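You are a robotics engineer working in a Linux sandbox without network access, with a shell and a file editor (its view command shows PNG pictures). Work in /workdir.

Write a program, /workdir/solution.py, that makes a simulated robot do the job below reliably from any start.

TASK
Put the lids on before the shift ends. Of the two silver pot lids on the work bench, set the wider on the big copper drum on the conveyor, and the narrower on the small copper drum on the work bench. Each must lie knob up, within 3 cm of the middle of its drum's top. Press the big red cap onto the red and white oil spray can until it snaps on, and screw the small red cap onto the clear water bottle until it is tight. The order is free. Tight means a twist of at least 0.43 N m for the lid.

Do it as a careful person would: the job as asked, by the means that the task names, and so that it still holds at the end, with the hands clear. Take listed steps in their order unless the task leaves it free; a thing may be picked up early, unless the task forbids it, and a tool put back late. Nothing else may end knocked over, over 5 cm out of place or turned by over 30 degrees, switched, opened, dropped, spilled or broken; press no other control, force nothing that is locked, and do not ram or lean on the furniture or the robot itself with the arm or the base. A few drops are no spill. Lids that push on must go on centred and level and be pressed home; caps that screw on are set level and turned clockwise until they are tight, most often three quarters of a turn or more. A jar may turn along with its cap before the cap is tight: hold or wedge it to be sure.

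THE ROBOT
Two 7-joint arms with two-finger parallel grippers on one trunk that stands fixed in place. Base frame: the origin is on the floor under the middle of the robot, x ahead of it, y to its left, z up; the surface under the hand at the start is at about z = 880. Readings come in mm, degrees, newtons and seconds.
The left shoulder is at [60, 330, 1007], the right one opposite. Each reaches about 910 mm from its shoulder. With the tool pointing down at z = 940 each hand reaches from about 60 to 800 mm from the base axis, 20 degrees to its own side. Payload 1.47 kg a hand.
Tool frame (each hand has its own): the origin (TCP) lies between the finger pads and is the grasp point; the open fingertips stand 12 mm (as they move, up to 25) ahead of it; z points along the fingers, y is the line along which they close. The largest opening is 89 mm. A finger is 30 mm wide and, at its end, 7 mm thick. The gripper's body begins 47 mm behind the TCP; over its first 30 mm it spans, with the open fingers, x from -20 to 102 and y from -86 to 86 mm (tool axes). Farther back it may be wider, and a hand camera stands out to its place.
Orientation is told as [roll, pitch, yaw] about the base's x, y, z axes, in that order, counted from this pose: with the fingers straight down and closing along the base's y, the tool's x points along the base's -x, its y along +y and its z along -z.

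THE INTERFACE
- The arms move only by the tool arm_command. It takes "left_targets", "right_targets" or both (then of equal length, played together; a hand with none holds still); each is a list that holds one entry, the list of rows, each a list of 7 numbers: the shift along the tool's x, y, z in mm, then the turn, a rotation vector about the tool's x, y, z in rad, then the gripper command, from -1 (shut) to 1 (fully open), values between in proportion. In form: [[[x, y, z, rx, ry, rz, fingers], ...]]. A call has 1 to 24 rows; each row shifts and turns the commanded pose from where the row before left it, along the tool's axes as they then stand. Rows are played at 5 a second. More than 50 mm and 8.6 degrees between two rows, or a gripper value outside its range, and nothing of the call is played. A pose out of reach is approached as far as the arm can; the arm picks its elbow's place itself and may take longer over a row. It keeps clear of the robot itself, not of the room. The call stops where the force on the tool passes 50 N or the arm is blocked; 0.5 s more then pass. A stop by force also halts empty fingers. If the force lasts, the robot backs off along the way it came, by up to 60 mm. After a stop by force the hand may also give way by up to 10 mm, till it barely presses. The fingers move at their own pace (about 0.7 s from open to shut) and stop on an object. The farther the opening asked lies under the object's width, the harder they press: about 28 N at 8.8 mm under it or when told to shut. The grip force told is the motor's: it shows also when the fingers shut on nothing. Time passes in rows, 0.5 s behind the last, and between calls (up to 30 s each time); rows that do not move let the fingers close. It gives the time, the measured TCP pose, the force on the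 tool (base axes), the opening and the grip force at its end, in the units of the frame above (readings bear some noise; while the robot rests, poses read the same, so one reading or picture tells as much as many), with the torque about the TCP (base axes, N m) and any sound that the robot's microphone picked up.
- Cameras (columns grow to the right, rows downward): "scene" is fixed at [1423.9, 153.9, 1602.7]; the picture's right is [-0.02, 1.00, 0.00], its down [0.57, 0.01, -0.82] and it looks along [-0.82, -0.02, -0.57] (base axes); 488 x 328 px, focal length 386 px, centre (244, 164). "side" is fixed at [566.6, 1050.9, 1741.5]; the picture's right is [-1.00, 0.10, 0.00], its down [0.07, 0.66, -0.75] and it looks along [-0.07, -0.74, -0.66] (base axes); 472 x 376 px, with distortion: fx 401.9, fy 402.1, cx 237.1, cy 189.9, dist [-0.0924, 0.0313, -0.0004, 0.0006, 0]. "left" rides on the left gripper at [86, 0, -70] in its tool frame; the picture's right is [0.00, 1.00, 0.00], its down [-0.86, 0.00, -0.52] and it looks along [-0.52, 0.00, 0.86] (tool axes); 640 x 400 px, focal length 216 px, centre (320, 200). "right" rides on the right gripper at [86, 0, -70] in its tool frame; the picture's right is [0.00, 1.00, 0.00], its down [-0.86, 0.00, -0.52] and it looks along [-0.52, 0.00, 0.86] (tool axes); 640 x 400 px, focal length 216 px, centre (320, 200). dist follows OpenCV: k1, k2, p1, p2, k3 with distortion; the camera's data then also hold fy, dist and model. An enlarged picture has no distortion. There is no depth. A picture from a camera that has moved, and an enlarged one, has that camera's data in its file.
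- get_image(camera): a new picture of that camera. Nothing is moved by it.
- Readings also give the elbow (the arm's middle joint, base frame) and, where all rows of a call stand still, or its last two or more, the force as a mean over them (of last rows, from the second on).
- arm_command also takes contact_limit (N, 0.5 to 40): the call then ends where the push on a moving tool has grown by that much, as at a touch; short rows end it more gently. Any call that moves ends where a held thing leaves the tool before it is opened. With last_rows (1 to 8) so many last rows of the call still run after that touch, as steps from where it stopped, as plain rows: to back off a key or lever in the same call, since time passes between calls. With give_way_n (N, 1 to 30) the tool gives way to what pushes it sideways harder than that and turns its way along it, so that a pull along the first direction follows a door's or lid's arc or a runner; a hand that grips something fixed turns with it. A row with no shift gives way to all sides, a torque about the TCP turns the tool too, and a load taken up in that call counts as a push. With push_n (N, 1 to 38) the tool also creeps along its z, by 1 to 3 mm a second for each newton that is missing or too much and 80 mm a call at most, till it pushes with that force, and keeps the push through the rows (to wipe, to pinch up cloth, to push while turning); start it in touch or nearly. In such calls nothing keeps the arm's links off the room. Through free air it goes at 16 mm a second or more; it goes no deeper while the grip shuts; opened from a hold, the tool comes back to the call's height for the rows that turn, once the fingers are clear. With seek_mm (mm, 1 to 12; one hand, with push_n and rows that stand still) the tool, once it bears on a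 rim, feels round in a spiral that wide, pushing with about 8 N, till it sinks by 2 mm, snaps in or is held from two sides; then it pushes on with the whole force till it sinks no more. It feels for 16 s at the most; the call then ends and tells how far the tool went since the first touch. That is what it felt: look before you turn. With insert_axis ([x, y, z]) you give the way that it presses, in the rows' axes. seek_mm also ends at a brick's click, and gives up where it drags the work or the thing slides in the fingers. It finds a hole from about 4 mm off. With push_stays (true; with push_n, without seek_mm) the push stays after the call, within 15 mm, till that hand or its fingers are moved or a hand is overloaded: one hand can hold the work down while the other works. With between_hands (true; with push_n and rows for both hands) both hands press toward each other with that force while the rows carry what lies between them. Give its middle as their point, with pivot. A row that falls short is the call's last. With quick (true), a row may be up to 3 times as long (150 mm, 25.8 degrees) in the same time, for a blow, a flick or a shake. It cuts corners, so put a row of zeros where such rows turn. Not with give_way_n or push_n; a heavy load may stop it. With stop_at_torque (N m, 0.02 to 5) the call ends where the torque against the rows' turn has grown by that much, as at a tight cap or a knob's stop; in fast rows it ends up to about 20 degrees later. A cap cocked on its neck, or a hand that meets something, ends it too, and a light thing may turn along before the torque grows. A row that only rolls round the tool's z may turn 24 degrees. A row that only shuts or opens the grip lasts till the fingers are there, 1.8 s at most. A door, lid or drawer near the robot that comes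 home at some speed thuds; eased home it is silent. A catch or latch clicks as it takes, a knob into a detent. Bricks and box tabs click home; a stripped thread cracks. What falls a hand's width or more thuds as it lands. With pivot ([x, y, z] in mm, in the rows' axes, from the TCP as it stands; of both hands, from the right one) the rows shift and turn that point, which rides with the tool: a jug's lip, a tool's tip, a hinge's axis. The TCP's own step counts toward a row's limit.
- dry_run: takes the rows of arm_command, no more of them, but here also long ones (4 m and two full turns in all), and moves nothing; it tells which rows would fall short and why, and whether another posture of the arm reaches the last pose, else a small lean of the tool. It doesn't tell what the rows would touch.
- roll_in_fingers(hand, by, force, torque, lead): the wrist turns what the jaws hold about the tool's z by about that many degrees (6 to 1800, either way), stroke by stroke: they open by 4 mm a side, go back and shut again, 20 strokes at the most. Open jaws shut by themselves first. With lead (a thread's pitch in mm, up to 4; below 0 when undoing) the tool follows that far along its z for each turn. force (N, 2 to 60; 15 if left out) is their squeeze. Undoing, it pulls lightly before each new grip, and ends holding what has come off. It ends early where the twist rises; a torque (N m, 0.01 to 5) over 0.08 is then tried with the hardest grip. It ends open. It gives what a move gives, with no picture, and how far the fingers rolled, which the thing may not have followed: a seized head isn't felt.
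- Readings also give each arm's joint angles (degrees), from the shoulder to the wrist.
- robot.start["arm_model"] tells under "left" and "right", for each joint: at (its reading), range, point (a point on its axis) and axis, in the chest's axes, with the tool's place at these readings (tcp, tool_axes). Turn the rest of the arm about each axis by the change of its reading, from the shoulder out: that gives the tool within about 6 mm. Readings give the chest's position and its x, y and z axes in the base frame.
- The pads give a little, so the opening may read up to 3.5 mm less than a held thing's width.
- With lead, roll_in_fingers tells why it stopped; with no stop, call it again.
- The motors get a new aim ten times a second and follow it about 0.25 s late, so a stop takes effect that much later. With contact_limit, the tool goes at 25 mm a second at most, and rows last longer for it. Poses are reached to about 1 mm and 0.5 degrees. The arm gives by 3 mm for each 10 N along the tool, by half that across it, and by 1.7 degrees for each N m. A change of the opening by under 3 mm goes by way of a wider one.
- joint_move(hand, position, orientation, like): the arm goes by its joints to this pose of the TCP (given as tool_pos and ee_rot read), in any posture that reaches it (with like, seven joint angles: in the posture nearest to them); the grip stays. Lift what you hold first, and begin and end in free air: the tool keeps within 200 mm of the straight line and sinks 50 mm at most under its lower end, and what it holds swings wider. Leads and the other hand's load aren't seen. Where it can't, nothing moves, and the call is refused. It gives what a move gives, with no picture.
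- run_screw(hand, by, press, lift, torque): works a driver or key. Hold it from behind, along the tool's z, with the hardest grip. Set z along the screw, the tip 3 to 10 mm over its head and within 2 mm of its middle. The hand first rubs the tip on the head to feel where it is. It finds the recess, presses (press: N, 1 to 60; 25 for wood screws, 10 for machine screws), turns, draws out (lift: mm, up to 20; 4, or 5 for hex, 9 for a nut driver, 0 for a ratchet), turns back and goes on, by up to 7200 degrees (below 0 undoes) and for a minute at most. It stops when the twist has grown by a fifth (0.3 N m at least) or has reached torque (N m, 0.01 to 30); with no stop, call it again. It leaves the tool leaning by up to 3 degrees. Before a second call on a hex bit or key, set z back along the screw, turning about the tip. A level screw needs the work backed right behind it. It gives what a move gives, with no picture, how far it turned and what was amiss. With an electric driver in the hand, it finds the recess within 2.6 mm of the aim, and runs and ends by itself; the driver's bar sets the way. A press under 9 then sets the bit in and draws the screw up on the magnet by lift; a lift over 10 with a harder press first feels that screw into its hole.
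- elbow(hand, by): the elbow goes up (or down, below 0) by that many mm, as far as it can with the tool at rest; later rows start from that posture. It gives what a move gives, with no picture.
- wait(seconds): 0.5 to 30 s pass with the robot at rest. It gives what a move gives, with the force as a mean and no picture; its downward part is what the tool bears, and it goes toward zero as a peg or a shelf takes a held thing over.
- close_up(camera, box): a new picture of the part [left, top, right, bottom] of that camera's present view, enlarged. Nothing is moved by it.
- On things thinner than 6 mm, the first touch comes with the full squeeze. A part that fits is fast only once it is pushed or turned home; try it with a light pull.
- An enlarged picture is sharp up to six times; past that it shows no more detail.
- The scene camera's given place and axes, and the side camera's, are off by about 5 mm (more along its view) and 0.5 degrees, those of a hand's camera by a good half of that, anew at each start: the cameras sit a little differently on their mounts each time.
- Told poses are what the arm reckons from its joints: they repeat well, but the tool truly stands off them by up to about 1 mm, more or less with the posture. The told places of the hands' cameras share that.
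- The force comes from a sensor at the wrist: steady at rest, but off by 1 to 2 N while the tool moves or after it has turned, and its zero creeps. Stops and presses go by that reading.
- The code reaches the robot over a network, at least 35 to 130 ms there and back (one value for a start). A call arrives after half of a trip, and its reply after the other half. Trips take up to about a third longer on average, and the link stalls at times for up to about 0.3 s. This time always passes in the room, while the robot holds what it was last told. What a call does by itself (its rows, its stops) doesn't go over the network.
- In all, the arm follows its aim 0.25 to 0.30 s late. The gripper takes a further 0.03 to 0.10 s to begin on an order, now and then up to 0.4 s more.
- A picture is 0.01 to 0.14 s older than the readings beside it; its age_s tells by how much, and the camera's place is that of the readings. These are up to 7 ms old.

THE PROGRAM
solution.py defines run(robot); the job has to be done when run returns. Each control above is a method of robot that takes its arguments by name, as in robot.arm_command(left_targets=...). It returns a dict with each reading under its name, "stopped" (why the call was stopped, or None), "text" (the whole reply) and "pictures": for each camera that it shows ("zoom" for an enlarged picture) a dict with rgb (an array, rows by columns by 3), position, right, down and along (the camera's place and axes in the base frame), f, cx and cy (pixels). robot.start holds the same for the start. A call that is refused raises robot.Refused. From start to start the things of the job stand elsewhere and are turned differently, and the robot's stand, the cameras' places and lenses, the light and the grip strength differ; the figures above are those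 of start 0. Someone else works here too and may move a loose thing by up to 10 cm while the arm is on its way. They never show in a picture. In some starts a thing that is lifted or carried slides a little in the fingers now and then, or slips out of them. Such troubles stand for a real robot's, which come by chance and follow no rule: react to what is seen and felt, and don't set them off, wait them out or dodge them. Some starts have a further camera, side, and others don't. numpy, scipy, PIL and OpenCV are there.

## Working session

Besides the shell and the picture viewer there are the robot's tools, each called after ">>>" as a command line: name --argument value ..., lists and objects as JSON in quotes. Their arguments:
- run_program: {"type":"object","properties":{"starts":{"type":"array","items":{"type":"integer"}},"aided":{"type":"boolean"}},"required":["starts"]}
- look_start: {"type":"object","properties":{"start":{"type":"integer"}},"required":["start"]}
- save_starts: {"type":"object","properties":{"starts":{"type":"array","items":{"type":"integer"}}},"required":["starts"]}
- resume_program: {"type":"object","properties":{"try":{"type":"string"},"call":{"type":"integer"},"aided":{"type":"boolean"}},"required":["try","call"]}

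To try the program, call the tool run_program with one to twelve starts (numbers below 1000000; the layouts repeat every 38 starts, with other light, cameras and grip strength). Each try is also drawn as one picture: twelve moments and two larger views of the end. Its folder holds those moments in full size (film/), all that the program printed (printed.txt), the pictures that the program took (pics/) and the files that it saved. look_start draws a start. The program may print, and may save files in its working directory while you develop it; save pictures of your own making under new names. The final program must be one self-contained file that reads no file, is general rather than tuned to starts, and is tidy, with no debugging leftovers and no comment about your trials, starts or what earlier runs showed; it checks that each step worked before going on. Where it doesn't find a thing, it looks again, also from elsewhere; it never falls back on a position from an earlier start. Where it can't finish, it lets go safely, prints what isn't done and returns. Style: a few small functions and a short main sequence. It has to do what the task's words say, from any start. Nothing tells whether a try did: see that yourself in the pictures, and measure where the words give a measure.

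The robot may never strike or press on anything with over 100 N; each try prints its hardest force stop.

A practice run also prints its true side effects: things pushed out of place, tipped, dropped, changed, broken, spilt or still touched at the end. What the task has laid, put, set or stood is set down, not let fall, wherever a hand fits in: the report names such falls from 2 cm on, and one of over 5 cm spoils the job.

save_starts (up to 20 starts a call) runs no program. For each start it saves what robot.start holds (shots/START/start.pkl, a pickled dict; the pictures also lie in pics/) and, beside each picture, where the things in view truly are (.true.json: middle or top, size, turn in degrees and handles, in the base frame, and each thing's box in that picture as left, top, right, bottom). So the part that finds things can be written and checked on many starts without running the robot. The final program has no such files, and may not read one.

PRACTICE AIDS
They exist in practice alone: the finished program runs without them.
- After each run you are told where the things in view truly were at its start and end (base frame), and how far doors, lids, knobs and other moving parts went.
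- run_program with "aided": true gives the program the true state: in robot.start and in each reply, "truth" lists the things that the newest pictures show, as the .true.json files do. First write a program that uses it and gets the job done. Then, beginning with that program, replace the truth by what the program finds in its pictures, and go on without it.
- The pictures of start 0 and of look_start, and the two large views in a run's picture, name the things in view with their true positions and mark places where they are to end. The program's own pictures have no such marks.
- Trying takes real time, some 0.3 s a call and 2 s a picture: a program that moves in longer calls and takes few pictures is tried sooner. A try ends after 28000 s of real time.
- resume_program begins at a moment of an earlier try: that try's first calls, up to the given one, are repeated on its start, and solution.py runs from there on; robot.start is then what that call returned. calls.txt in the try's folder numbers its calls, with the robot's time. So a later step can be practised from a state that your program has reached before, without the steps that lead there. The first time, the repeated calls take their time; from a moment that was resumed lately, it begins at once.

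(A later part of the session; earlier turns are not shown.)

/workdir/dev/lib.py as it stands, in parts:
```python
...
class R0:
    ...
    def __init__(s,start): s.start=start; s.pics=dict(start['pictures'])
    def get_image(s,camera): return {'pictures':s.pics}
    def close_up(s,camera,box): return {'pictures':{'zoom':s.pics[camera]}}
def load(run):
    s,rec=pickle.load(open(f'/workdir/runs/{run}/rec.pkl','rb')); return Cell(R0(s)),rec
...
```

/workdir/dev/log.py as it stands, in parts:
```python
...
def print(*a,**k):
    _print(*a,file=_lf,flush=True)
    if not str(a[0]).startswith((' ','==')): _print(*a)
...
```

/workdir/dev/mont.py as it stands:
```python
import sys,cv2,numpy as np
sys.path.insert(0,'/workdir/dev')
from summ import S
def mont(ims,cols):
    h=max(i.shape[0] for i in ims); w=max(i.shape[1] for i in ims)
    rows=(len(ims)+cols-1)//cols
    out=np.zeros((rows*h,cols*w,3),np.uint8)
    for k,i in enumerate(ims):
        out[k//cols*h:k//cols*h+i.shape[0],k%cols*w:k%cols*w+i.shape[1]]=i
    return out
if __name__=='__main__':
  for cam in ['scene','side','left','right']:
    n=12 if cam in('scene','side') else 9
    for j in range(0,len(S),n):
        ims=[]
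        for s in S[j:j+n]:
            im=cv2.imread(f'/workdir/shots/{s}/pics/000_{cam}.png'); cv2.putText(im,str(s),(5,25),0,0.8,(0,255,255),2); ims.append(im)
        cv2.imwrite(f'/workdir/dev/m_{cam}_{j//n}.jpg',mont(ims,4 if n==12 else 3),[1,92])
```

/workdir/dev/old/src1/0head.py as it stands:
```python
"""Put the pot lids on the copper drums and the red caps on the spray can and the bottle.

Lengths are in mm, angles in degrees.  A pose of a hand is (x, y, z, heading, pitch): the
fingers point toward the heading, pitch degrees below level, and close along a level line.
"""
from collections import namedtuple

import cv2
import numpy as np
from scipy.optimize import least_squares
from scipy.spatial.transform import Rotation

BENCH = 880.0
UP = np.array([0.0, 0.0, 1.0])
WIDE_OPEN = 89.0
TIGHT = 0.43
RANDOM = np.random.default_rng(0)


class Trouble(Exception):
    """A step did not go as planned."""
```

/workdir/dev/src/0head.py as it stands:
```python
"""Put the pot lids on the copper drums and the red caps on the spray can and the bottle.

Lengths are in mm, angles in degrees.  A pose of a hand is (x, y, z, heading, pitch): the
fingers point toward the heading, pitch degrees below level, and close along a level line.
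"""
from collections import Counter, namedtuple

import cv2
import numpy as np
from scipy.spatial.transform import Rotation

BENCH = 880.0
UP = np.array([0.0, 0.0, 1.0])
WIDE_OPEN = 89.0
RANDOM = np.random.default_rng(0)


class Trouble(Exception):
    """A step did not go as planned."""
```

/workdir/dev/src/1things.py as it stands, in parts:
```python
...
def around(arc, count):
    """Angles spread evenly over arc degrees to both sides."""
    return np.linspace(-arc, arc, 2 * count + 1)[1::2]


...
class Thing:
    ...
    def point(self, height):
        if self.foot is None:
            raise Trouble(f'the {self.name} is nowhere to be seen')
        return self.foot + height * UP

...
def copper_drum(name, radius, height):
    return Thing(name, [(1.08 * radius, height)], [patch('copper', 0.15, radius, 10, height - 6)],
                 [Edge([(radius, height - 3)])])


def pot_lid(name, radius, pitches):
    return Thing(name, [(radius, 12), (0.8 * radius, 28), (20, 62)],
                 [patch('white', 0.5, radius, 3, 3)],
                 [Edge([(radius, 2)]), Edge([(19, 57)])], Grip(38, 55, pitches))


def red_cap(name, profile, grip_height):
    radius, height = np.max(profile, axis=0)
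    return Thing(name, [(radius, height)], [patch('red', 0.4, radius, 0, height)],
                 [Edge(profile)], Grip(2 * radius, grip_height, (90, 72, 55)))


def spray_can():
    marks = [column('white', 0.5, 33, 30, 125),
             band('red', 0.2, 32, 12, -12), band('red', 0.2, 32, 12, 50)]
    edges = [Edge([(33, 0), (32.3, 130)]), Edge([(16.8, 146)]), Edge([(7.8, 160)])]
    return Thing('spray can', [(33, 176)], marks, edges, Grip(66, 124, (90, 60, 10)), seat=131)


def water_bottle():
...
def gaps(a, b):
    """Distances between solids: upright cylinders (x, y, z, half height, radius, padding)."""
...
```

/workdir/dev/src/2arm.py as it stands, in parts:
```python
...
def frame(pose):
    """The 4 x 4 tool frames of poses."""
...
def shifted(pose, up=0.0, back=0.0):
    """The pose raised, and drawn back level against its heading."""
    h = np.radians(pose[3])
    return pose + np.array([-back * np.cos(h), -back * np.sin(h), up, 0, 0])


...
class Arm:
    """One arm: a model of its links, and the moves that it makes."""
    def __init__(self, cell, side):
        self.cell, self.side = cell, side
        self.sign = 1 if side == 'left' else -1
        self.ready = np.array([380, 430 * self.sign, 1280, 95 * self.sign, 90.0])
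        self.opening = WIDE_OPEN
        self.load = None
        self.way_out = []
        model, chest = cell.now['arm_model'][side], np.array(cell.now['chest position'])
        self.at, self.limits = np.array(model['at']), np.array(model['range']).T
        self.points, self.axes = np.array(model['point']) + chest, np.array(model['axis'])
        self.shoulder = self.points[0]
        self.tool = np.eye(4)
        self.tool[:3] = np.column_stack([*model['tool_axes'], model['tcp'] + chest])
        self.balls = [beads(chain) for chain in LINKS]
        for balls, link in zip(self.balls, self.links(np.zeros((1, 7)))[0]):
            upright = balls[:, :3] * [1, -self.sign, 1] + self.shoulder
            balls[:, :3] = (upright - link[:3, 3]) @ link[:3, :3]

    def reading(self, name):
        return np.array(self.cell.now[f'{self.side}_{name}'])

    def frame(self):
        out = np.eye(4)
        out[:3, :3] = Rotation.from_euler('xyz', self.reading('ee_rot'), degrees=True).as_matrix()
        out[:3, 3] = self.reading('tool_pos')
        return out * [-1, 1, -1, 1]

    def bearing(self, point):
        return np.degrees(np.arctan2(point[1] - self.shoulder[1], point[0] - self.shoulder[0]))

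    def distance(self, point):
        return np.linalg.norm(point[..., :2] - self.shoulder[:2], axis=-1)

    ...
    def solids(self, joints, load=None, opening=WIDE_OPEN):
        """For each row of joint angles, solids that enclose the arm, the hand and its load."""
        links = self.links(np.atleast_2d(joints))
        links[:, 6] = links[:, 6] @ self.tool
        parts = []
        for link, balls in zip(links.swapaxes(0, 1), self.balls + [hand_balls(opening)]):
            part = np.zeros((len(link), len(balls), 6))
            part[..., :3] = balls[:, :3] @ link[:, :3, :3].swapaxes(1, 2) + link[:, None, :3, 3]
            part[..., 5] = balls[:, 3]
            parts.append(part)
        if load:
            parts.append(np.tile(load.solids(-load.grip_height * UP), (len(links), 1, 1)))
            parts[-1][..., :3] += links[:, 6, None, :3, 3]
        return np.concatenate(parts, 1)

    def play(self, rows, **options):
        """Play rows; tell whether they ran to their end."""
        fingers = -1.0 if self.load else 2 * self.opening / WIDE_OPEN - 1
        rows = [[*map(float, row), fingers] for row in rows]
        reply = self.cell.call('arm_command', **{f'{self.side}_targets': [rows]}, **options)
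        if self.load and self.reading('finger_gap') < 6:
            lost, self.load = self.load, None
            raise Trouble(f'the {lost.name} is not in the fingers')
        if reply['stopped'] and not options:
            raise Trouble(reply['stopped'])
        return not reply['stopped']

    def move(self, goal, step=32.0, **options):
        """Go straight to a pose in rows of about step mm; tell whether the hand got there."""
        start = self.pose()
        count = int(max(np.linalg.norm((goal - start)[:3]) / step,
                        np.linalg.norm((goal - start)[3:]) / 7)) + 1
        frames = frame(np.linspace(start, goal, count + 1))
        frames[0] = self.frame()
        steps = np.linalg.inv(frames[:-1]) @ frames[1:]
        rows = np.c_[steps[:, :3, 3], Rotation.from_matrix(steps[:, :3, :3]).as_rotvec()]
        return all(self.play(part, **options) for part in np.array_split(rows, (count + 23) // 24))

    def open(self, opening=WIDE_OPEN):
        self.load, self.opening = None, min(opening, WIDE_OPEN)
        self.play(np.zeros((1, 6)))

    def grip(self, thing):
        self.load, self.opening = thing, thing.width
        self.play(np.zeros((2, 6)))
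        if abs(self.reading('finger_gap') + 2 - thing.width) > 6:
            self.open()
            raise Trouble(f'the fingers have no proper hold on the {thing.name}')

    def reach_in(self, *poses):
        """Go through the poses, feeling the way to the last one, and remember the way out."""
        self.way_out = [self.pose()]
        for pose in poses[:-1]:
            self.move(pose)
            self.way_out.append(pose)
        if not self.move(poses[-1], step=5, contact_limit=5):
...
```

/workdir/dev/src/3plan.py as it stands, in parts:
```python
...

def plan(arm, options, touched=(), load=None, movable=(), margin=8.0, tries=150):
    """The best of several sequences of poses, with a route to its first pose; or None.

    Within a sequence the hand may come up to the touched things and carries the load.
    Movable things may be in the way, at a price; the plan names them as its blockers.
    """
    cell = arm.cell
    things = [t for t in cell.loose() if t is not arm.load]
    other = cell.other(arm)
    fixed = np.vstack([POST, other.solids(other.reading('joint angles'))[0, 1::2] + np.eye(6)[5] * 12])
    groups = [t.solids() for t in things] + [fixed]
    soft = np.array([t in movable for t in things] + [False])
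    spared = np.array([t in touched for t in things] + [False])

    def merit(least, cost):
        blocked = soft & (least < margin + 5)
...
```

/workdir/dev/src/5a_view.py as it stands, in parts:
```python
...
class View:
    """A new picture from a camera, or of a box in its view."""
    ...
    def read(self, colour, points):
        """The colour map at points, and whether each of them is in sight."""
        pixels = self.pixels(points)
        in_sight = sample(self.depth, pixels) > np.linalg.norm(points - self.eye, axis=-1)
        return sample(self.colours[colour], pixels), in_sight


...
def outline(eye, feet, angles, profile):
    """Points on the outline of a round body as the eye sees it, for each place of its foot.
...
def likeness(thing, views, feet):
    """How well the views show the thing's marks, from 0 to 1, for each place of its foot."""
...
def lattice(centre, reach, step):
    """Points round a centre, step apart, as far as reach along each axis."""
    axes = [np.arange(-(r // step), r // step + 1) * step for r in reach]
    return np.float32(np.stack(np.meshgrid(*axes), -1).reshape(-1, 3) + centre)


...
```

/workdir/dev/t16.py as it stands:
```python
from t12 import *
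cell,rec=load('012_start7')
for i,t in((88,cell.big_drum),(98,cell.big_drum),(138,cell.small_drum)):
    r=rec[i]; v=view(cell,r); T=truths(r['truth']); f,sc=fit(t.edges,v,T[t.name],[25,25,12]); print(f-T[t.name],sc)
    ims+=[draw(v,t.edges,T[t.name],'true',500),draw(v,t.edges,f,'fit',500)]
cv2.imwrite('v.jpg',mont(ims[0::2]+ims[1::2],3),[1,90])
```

```bash
cd /workdir/dev; python3 - <<'E'
s=open('src/2arm.py').read()
s=s.replace("load.grip_height","load.grip.height")
s=s.replace("        self.way_out = []\n        model,","        model,")
s=s.replace("""            balls[:, :3] = (upright - link[:3, 3]) @ link[:3, :3]
""","""            balls[:, :3] = (upright - link[:3, 3]) @ link[:3, :3]
        self.way_out = [shifted(self.pose(), max(BENCH + 340 - self.pose()[2], 0))]
""")
a=s.index("    def play(")
s=s[:a]+'''    def play(self, rows, **options):
        """Play rows; tell whether they ran to their end."""
        fingers = -1.0 if self.load else 2 * self.opening / WIDE_OPEN - 1
        rows = [[*map(float, row), fingers] for row in rows]
        reply = self.cell.call('arm_command', **{f'{self.side}_targets': [rows]}, **options)
        if self.load and self.reading('finger_gap') < 6:
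            lost, self.load = self.load, None
            raise Trouble(f'the {lost.name} is not in the fingers')
        if reply['stopped'] and not options:
            raise Trouble(reply['stopped'])
        return not reply['stopped']

    def move(self, goal, step=32.0, **options):
        """Go straight to a pose in rows of about step mm; tell whether the hand got there."""
        start = self.pose()
        count = int(max(np.linalg.norm((goal - start)[:3]) / step,
                        np.linalg.norm((goal - start)[3:]) / 7)) + 1
        frames = frame(np.linspace(start, goal, count + 1))
        frames[0] = self.frame()
        steps = np.linalg.inv(frames[:-1]) @ frames[1:]
        rows = np.c_[steps[:, :3, 3], Rotation.from_matrix(steps[:, :3, :3]).as_rotvec()]
        return all(self.play(part, **options) for part in np.array_split(rows, (count + 23) // 24))

    def travel(self, poses, step=32.0):
        for pose in poses:
            if np.abs(pose - self.pose()).max() > 3:
                self.move(pose, step)

    def open(self, opening=WIDE_OPEN):
        self.load, self.opening = None, opening
        self.play(np.zeros((1, 6)))

    def squeeze(self, thing):
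        """Shut the fingers on a thing."""
        self.opening = 0
        self.play(np.zeros((2, 6)))
        if abs(self.reading('finger_gap') + 1 - thing.grip.width) > 6:
            raise Trouble(f'the fingers have no proper hold on the {thing.name}')

    def reach_in(self, poses):
        """Go through the poses, feeling the way to the last one, and remember the way out."""
        for pose in poses[:-1]:
            self.travel([pose])
            self.way_out.append(pose)
        if not any(self.move(poses[-1], step, contact_limit=4) for step in (5, 2)):
            raise Trouble('the hand touched something on its way in')

    def touch_down(self, pose):
        """Lower the load till it touches; return how far above the pose that was."""
        if self.pose()[2] < pose[2] + 25 or self.move(shifted(pose, 20), 5, contact_limit=4):
            self.move(shifted(pose, -25), 2, contact_limit=3)
        return self.pose()[2] - pose[2]

    def back_out(self):
        while self.way_out:
            self.travel([self.way_out.pop()], 20)


'''
open('src/2arm.py','w').write(s)
s=open('src/3plan.py').read()
s=s.replace("def plan(arm, options, touched=(), load=None, movable=(), margin=8.0, tries=150):","def plan(arm, options, touched, margin, tries, load=None, movable=()):")
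s=s.replace("things = [t for t in cell.loose() if t is not arm.load]","things = cell.standing()")
s+='''def best_plan(arms, pitches, options, touched=(), **terms):
    """The best plan for options(arm, pitch), with the earliest pitch that needs nothing moved."""
    for margin, tries in (12, 200), (3, 600):
        plans = []
        for pitch in pitches:
            plans += filter(None, [plan(arm, options(arm, pitch), touched, margin, tries, **terms)
                                   for arm in arms])
            if not all(way.blockers for way in plans):
                break
        if plans:
            return max(plans, key=lambda way: way.score)
    raise Trouble('there is no clear way' + ''.join(f' to the {t.name}' for t in touched[:1]))


'''
open('src/3plan.py','w').write(s)
E
cat > src/4cell.py <<'E'
# ---------------------------------------------------------------- the work cell

class Cell:
    """The robot, and what is known of the things around it."""

    def __init__(self, robot):
        self.robot, self.now = robot, dict(robot.start)
        self.cameras = list(robot.start['pictures'])
        self.arms = [Arm(self, 'left'), Arm(self, 'right')]
        self.drums = [copper_drum('big drum', 120, 144), copper_drum('small drum', 100, 120)]
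        self.lids = [pot_lid('wide lid', 87.5, (30, 22, 38)), pot_lid('narrow lid', 70, (90, 65, 40))]
        self.bottle, self.can = water_bottle(), spray_can()
        self.caps = {self.can: red_cap('big cap', [(33, 0), (32.4, 42.5), (31.4, 45)], 34),
                     self.bottle: red_cap('small cap', [(17.2, 0), (17.2, 19.5), (16.3, 21.4)], 26)}
        self.things = [*self.drums, *self.lids, self.bottle, self.can, *self.caps.values()]
        self.bench = []
        self.homes = {}

    def call(self, name, **arguments):
        try:
            reply = getattr(self.robot, name)(**arguments)
        except self.robot.Refused as refusal:
            raise Trouble(f'{name} was refused: {refusal}') from refusal
        self.now.update(reply)
        self.can.closed |= 'snap' in reply['text'].partition('heard:')[2]
        return reply

    def other(self, arm):
        return self.arms[arm is self.arms[0]]

    def loose(self):
        """The things that are neither in a hand nor on a vessel."""
        taken = [arm.load for arm in self.arms] + [vessel.cap for vessel in self.caps]
        return [thing for thing in self.things if thing not in taken]

    def standing(self):
        return [thing for thing in self.loose() if thing.foot is not None]


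E
cat > src/5b_find.py <<'E'
# ---------------------------------------------------------------- finding things

LOOKOUTS = [(470, 230, 0), (360, 120, -70), (480, 420, 45), (330, 300, 0)]
SEEN = 0.33


def apart(a, b):
    return np.linalg.norm((a - b)[..., :2], axis=-1)


def locate(cell, thing, views, feet):
    """The one of these places at which the views show a thing best, and how well they do."""
    feet, free = feet * [1, 1, 0] + BENCH * UP, True
    for other in cell.standing():
        if other in cell.drums and thing not in cell.drums:
            feet[apart(feet, other.foot) < other.radius, 2] += other.height
        elif cell.things.index(other) < cell.things.index(thing):
            free &= apart(feet, other.foot) > 0.8 * (other.radius + thing.radius)
    scores = likeness(thing, views, np.float32(feet)) * free
    best = scores.argmax()
    weights = (apart(feet, feet[best]) < 25) * np.maximum(scores - 0.7 * scores[best], 1e-9)
    return np.r_[np.average(feet[:, :2], 0, weights), feet[best, 2]], scores[best]


def look_around(cell, lookout):
    """Find all things anew, also from a lookout (x, y, heading) of the left hand and its mirror."""
    x, y, heading = lookout
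    views = []
    for arm in cell.arms:
        go(arm, np.array([x, y * arm.sign, arm.ready[2], heading * arm.sign, 90]))
        views.append(View(cell, arm.side))
        retire(arm)
    views += [View(cell, camera) for camera in cell.cameras]
    for thing in cell.things:
        thing.foot = None
    for thing in cell.things:
        if thing in cell.loose():
            foot, score = locate(cell, thing, views, lattice([580, 100, 0], [450, 800, 0], 10))
            thing.foot = foot if score > SEEN else None
        if thing in cell.caps and thing.foot is not None:
            seats = lattice(thing.point(thing.seat), [15, 15, 0], 5)
            cap = cell.caps[thing]
            thing.cap = cap if thing.closed or likeness(cap, views, seats).max() > 0.45 else None
    cell.bench = cell.bench or [t.foot for t in cell.standing() if t is not cell.drums[0]]


def survey(cell):
    """Follow the things that have been moved; return those that can't be seen."""
    views, unseen = [View(cell, camera) for camera in cell.cameras], []
    for thing in cell.standing():
        _, stayed = locate(cell, thing, views, lattice(thing.foot, [10, 10, 0], 5))
        foot, moved = locate(cell, thing, views, lattice(thing.foot, [130, 130, 0], 10))
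        if moved > max(SEEN, 1.5 * stayed):
            thing.foot = foot
        elif stayed < SEEN / 2:
            unseen.append(thing)
    return unseen


def close_fit(arm, edges, foot, reach):
    """Where the hand's camera sees the edges of a thing near foot, and from where."""
    view = View(arm.cell, arm.side)
    corners = lattice(foot, [reach, reach, 0], reach)
    pixels = view.pixels(np.hstack([outline(view.eye, corners, around(180, 12), edge.profile)
                                    for edge in edges]))
    box = np.clip([pixels.min((0, 1)), pixels.max((0, 1))], 0, view.size).astype(int)
    if (box[1] - box[0]).min() < 20:
        return foot, 0, view.eye
    view = View(arm.cell, arm.side, box.ravel().tolist())
    return *fit(edges, view, foot, [reach, reach, 14]), view.eye


def measure(arm, thing):
    """Take the place of a standing thing from a close look at it."""
    top, rise = (thing.cap, thing.seat - 1) if thing.cap else (thing, 0)
    foot, score, eye = close_fit(arm, top.edges, thing.point(rise), 26)
    if score < 0.35:
        raise Trouble(f'the {top.name} is not where it seemed to be')
    sight = foot + top.edges[0].profile[-1][1] * UP - eye
    thing.foot = foot - rise * UP + sight * (thing.foot[2] + rise - foot[2]) / sight[2]


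def in_hand(arm):
    """Where the foot of the held thing is seen, counted from the TCP."""
    arm.cell.call('wait', seconds=0.5)
    thing, tcp = arm.load, arm.pose()[:3]
    foot, score, _ = close_fit(arm, thing.edges, tcp - thing.grip.height * UP, 18)
    if score < 0.3:
        raise Trouble(f'the {thing.name} sits askew in the fingers')
    return foot - tcp


E
cat > src/6steps.py <<'E'
# ---------------------------------------------------------------- handling

def grasps(arm, point, pitch):
    """The poses of a pitch in which the hand could take hold at a point."""
    turns = range(-135, 136, 15) if pitch > 60 else range(-100, 101, 10)
    return [shifted(np.r_[point, arm.bearing(point) + turn, pitch], back=4 * (pitch < 15))
            for turn in turns]


def way_in(pose):
    """The poses in which the hand looks at a thing, lines up with it and takes it."""
    if pose[4] < 15:
        return [shifted(pose, 130, 85), shifted(pose, 0, 85), pose]
    if pose[4] < 50:
        return [shifted(pose, 110, 60), shifted(pose, 45, 12), pose]
    return [shifted(pose, 70, 30), shifted(pose, 55), pose]


def go(arm, pose):
    arm.travel(best_plan([arm], [pose[4]], lambda *_: [[pose]]).route)


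def retire(arm):
    """Let go, and take the arm to its ready pose."""
    if arm.opening < WIDE_OPEN:
        arm.open()
    arm.back_out()
    if np.abs(arm.pose() - arm.ready).max() > 10:
        go(arm, arm.ready)
        arm.cell.call('joint_move', hand=arm.side, position=arm.reading('tool_pos').tolist(),
                      orientation=arm.reading('ee_rot').tolist(), like=[0, -13, -13, 76, -3, 117, 81])


def approach(arms, thing, pitches, options, also_touched=(), load=None):
    """Clear the way and bring a hand to the first pose of one of options(arm, pitch).

    Returns the arm and the poses, shifted to where the thing is seen from there.
    """
    cell = arms[0].cell
    for _ in range(6):
        idle = all(arm.opening == WIDE_OPEN for arm in cell.arms)
        movable = [vessel for vessel in cell.caps if idle and vessel is not thing]
        way = best_plan(arms, pitches, options, [thing, *also_touched], load=load, movable=movable)
        if way.blockers:
            retire(way.arm)
            relocate(cell, way.blockers[0], free_spots(cell, way.blockers[0], way.sweep))
            continue
        arms, before = [way.arm], {t: t.foot for t in cell.standing()}
        way.arm.travel(way.route)
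        survey(cell)
        if thing.grip and thing.foot is before[thing]:
            measure(way.arm, thing)
        if all(apart(t.foot, foot) < 14 for t, foot in before.items()):
            return way.arm, list(way.work + np.r_[thing.foot - before[thing], 0, 0])
    raise Trouble(f'the hand does not get to the {thing.name}')


def take(cell, thing, onward, also_touched=()):
    """Take hold of a thing so that the hand can go on through one of onward(arm, grasp)."""
    def options(arm, pitch):
        return [way_in(grasp) + poses for grasp in grasps(arm, thing.point(thing.grip.height), pitch)
                for poses in onward(arm, grasp)]

    arm, poses = approach(cell.arms, thing, thing.grip.pitches, options, also_touched, thing)
    arm.reach_in(poses[:3])
    arm.squeeze(thing)
    arm.load = thing
    return arm, poses[3:]


def set_down(arm, pose):
    """Lower the load from over the pose till it stands, let go of it and look where it is."""
    thing = arm.load
    arm.way_out = [arm.pose()]
    if not any(abs(arm.touch_down(pose)) < slack for slack in (6, 22)):
        raise Trouble(f'the {thing.name} finds no footing')
    arm.open()
    thing.foot = pose[:3] - thing.grip.height * UP
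    arm.way_out = way_in(pose)[:2]
    arm.back_out()
    measure(arm, thing)


def free_spots(cell, thing, sweep=(), suits=None):
    """Spots among the things on the bench where a thing stands clear of them and of the sweep."""
    solids = np.vstack([*sweep, *[t.solids() for t in cell.standing() if t is not thing]])
    solids = solids[solids[:, 2] < BENCH + thing.height + 130]
    spots = RANDOM.dirichlet([0.3] * len(cell.bench), 500) @ cell.bench * [1, 1, 0] + BENCH * UP
    room = np.minimum([gaps(thing.solids(spot), solids).min() for spot in spots], 70)
    order = np.argsort(apart(spots, thing.foot) / 12 - room)
    chosen = []
    for spot in spots[order][room[order] > 25]:
        if all(apart(spot, other) > 35 for other in chosen) and (not suits or suits(spot)):
            chosen.append(spot)
    if not chosen:
        raise Trouble(f'there is no free spot for the {thing.name}')
    return chosen[:8]


def relocate(cell, thing, spots):
    """Carry a thing low over the bench to one of the spots, without turning it."""
    def onward(arm, grasp):
        ends = [grasp + np.r_[spot - thing.foot, 0, 0] for spot in spots]
        return [[shifted(grasp, rise), shifted(end, rise), *way_in(end)[::-1]]
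                for end in ends for rise in (22, 85)]

    arm, poses = take(cell, thing, onward)
    cell.homes.setdefault(thing, thing.foot)
    arm.way_out = []
    arm.travel(poses[:2], 20)
    set_down(arm, poses[2])
    retire(arm)


def put_down(arm):
    """Set the load down on a free spot of the bench."""
    def options(arm, pitch):
        return [[shifted(pose, 45), pose] for spot in spots
                for pose in grasps(arm, spot + arm.load.grip.height * UP, pitch)]

    arm.back_out()
    spots = free_spots(arm.cell, arm.load)
    way = best_plan([arm], [arm.pose()[4]], options)
    arm.travel(way.route)
    set_down(arm, way.work[-1])


# ---------------------------------------------------------------- the caps

def search_pattern(count=25):
    """Points (ahead, aside) of a honeycomb, from its middle outward and sooner ahead than aside."""
    points = lattice([0, 0, 0], [6, 3, 0], 1)[:, :2] @ [[1, 0], [0.5, 0.87]]
    return points[np.argsort(np.linalg.norm(points * [0.6, 1], axis=1))[:count]]


def set_cap(cell, vessel):
    """Take a vessel's cap and lower it onto its seat; return the arm, which still holds it."""
    cap = cell.caps[vessel]

    def options(arm, pitch):
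        return [[shifted(pose, 60, 60), shifted(pose, 50), pose]
                for pose in grasps(arm, vessel.point(vessel.seat + cap.grip.height), pitch)]

    def onward(arm, grasp):
        over = min((poses[1] for poses in options(arm, grasp[4])), key=lambda p: abs(p[3] - grasp[3]))
        between = np.r_[(grasp[:2] + 2 * over[:2]) / 3, over[2:]]
        return [[shifted(grasp, 70), between, over]]

    arm, _ = take(cell, cap, onward, [vessel])
    misread = in_hand(arm)[2] + arm.pose()[2] - cap.foot[2]
    arm.back_out()
    _, poses = approach([arm], vessel, [round(arm.pose()[4])], options)
    arm.way_out = poses[:2]
    ahead, aside = frame(np.r_[poses[2][:4], 90])[:3, :2].T
    for x, y in search_pattern() * cap.radius / 12:
        seat = vessel.point(vessel.seat + misread) + x * ahead + y * aside
        pose = np.r_[seat - in_hand(arm), poses[2][3:]]
        arm.move(np.r_[pose[:2], arm.pose()[2], pose[3:]], 12)
        short = arm.touch_down(pose)
        if abs(short) < 6:
            return arm
        if short < 0:
            break
        arm.move(shifted(arm.pose(), 5))
    raise Trouble(f'the {cap.name} does not slip onto the {vessel.name}')


def leave_cap(arm, vessel):
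    """Let go of a cap that sits on its vessel, and look whether it has stayed there."""
    arm.open()
    vessel.cap = arm.cell.caps[vessel]
    arm.back_out()
    measure(arm, vessel)


def press_cap(arm, force):
    arm.move(shifted(arm.pose(), -40), 2, contact_limit=force)
    arm.move(shifted(arm.pose(), 1))


def close_can(cell):
    """Press the big cap on; where it sits on the can but has not snapped, with the fingertips."""
    def options(arm, pitch):
        return [way_in(pose) for pose in grasps(arm, can.point(can.height + 40), pitch)]

    can = cell.can
    if can.cap:
        arm, poses = approach(cell.arms, can, (90, 72), options)
        arm.open(20)
        arm.reach_in(poses)
        press_cap(arm, 35)
    else:
        arm = set_cap(cell, can)
        press_cap(arm, 18)
        leave_cap(arm, can)
    if not can.closed:
        raise Trouble('the big cap has not snapped on')


def holders(cell, spot):
    """The arms that can hold the bottle at a spot while the other one reaches its cap."""
    return [arm for arm in cell.arms
            if arm.distance(spot) < 830 and 200 < cell.other(arm).distance(spot) < 550]


def hold_bottle(cell):
    """Hold the bottle from the side, where both arms reach it; return the arm that is free."""
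    def options(arm, pitch):
        return [way_in(pose) for pose in grasps(arm, bottle.point(bottle.grip.height), pitch)]

    bottle = cell.bottle
    arm, poses = approach(holders(cell, bottle.foot), bottle, bottle.grip.pitches, options)
    arm.reach_in(poses)
    arm.squeeze(bottle)
    return cell.other(arm)


def screw_cap(arm, bottle):
    """Turn the cap till it is tight.  Seen from opposite sides, the camera's errors cancel."""
    def options(arm, pitch):
        poses = grasps(arm, bottle.point(bottle.seat + bottle.cap.grip.height - 2), pitch)
        return [[shifted(pose, 50) + [0, 0, 0, turn, 0], shifted(pose, 50), pose]
                for pose in poses[4:-4] for turn in (-180, 180)]

    _, poses = approach([arm], bottle, [90], options)
    first = bottle.foot
    arm.move(poses[1])
    measure(arm, bottle)
    arm.reach_in([np.r_[(first + bottle.foot)[:2] / 2, pose[2:]] for pose in poses[1:]])
    arm.squeeze(bottle.cap)
    for _ in range(2):
        reply = arm.cell.call('roll_in_fingers', hand=arm.side, by=720, lead=3, torque=0.6)
        if reply['stopped']:
            break
    if 'torque asked' not in (reply['stopped'] or ''):
        raise Trouble(f"the small cap has not become tight ({reply['stopped']})")
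    bottle.closed, bottle.grip = True, Grip(bottle.cap.grip.width, 244, (90, 65, 40))


def close_bottle(cell):
    bottle = cell.bottle
    if not holders(cell, bottle.point(0)):
        relocate(cell, bottle, free_spots(cell, bottle, suits=lambda spot: holders(cell, spot)))
    if not bottle.cap:
        arm = set_cap(cell, bottle)
        leave_cap(arm, bottle)
        retire(arm)
    screw_cap(hold_bottle(cell), bottle)


# ---------------------------------------------------------------- the pot lids

def lies_on(lid, drum):
    return (lid.foot is not None and drum.foot is not None
            and np.linalg.norm(lid.foot - drum.point(drum.height)) < 22)


def lay_lid(cell, lid, drum):
    def options(arm, pitch):
        top = drum.point(drum.height + lid.grip.height)
        short = np.clip(arm.distance(top) - 884, 0, 15)
        return [way_in(shifted(pose, back=short))[1:] for pose in grasps(arm, top, pitch)
                if arm.distance(top) < 750 or abs(pose[3] - arm.bearing(top)) < 1]

    def onward(arm, grasp):
        ends = min(options(arm, grasp[4]), key=lambda poses: abs(poses[0][3] - grasp[3]))
        return [[shifted(grasp, max(ends[0][2] - grasp[2], 0), 40), *ends]]

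    arm, poses = take(cell, lid, onward, [drum])
    arm.back_out()
    _, poses = approach([arm], drum, [poses[0][4]], options)
    set_down(arm, poses[-1])
    measure(arm, drum)
    if not lies_on(lid, drum):
        raise Trouble(f'the {lid.name} lies off the middle of the {drum.name}')


def misplaced(cell):
    """The things that were moved aside and are not back yet."""
    return [thing for thing, home in cell.homes.items()
            if thing.foot is None or apart(thing.foot, home) > 30]


def put_back(cell):
    thing = misplaced(cell)[-1]
    relocate(cell, thing, [cell.homes[thing]])


E
cat > src/7main.py <<'E'
# ---------------------------------------------------------------- the job

TRIES = 5


def pending(cell):
    """The steps that are still to be done, by name."""
    steps = {}
    if not cell.can.closed:
        steps['press the big cap onto the spray can'] = close_can
    if not cell.bottle.closed:
        steps['screw the small cap onto the bottle'] = close_bottle
    for lid, drum in zip(cell.lids, cell.drums):
        if not lies_on(lid, drum):
            steps[f'lay the {lid.name} on the {drum.name}'] = partial(lay_lid, lid=lid, drum=drum)
    if misplaced(cell):
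        steps['put back what was moved aside'] = put_back
    return steps


def clear_hands(cell):
    """Set down what a hand still holds, and take both out of the way, the upper one first."""
    for arm in sorted(cell.arms, key=lambda arm: -arm.pose()[2]):
        if arm.load:
            put_down(arm)
        retire(arm)


def run(robot):
    cell, tries, troubles, unsure = Cell(robot), Counter(), 0, True
    while troubles < 5 * TRIES:
        try:
            clear_hands(cell)
            if unsure or survey(cell):
                look_around(cell, LOOKOUTS[troubles % len(LOOKOUTS)])
            name = next((name for name in pending(cell) if tries[name] < TRIES), None)
            if not name:
                break
            tries[name] += 1
            pending(cell)[name](cell)
            unsure = False
        except Trouble as trouble:
            print(f'Looking again, as {trouble}.')
            troubles, unsure = troubles + 1, True
    for name in pending(cell):
        print(f'Not done: {name}.')
E
sed -i 's/^from collections import Counter, namedtuple/from collections import Counter, namedtuple\nfrom functools import partial/' src/0head.py; python3 t16.py
```

```text
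Traceback (most recent call last):
  File "/workdir/dev/t16.py", line 3, in <module>
    for i,t in((88,cell.big_drum),(98,cell.big_drum),(138,cell.small_drum)):
                   ^^^^^^^^^^^^^
AttributeError: 'Cell' object has no attribute 'big_drum'
```

View /workdir/dev/v.jpg

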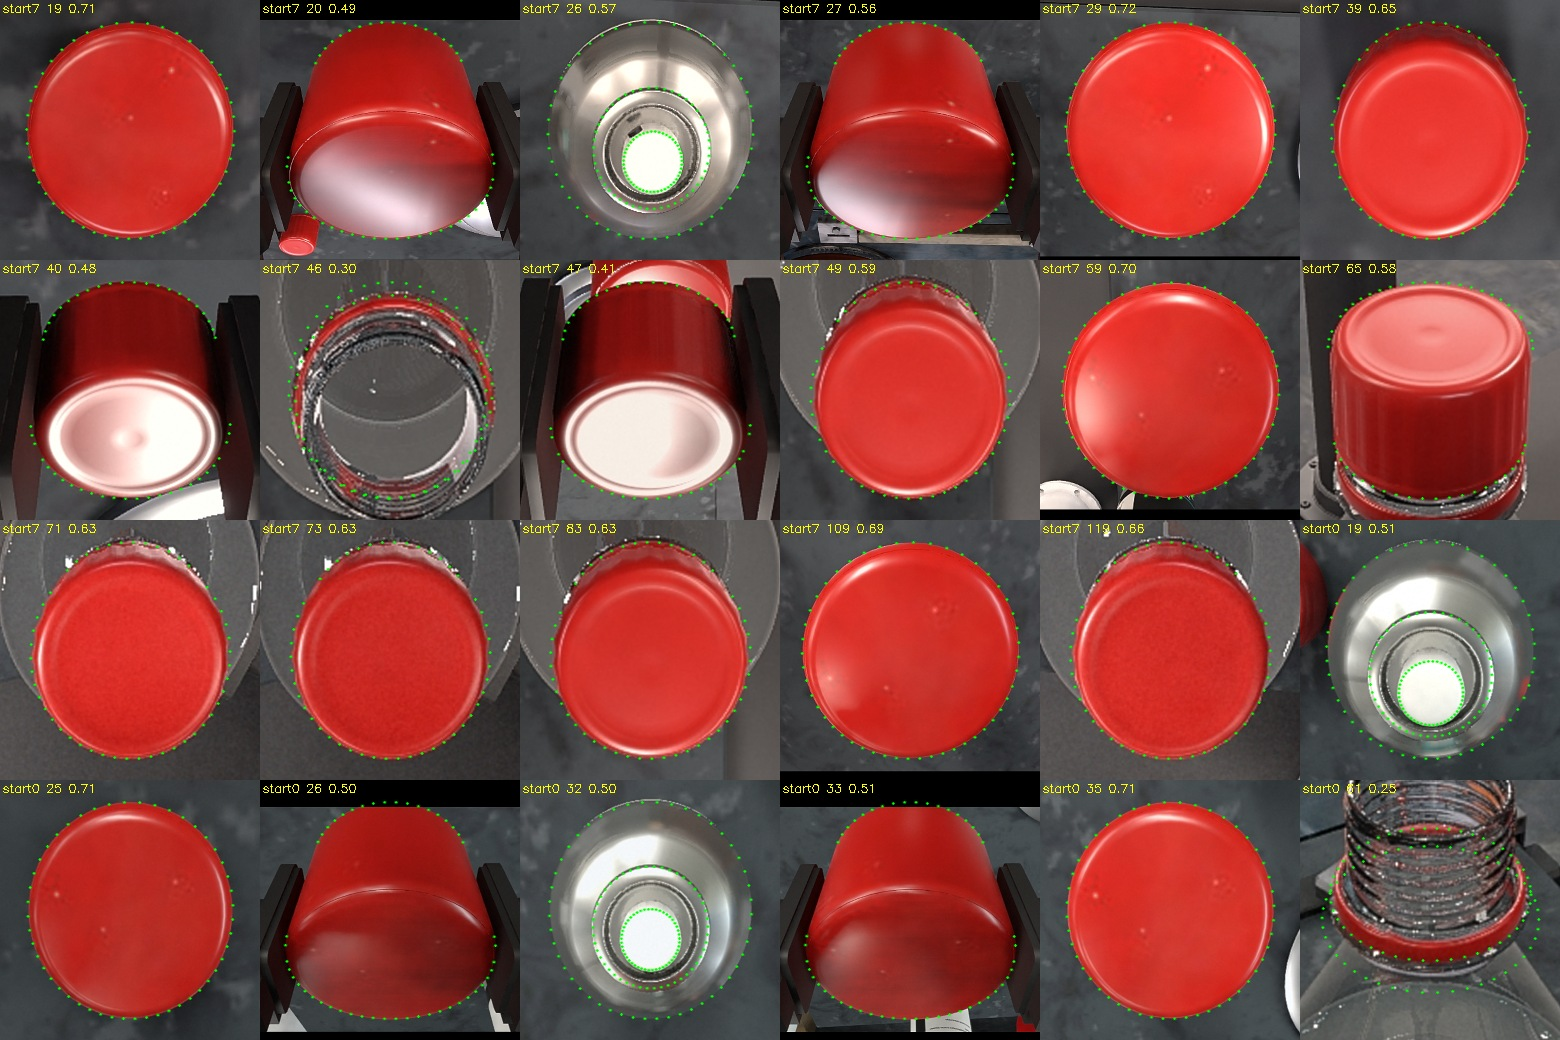

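```bash
cd /workdir/dev
sed -i 's/cell.big_drum/cell.drums[0]/g; s/cell.small_drum/cell.drums[1]/g; s/,500)/,400)/g' t16.py; sed -i "s/return {'pictures':s.pics}/return {'pictures':s.pics,'text':''}/; s/return {'pictures':{'zoom':s.pics\[camera\]}}/return {'pictures':{'zoom':s.pics[camera]},'text':''}/" lib.py; python3 t16.py
```

```text
[ 31.69 -10.91  -8.33] 0.57293236Traceback (most recent call last):
  File "/workdir/dev/t16.py", line 4, in <module>
    r=rec[i]; v=view(cell,r); T=truths(r['truth']); f,sc=fit(t.edges,v,T[t.name],[25,25,12]); print(f-T[t.name],sc)
                                                                       ~^^^^^^^^
KeyError: 'big drum'
```

```bash
cd /workdir/dev; sed -i "s/T=truths(r\['truth'\])/T=alltruth(cell,rec)/" t16.py; python3 t16.py
```

```text
[ 31.69 -10.91  -8.33] 0.57293236
[  6.69   1.03 -17.8 ] 0.33242515
[ -0.21  -1.03 -17.8 ] 0.47043616
```

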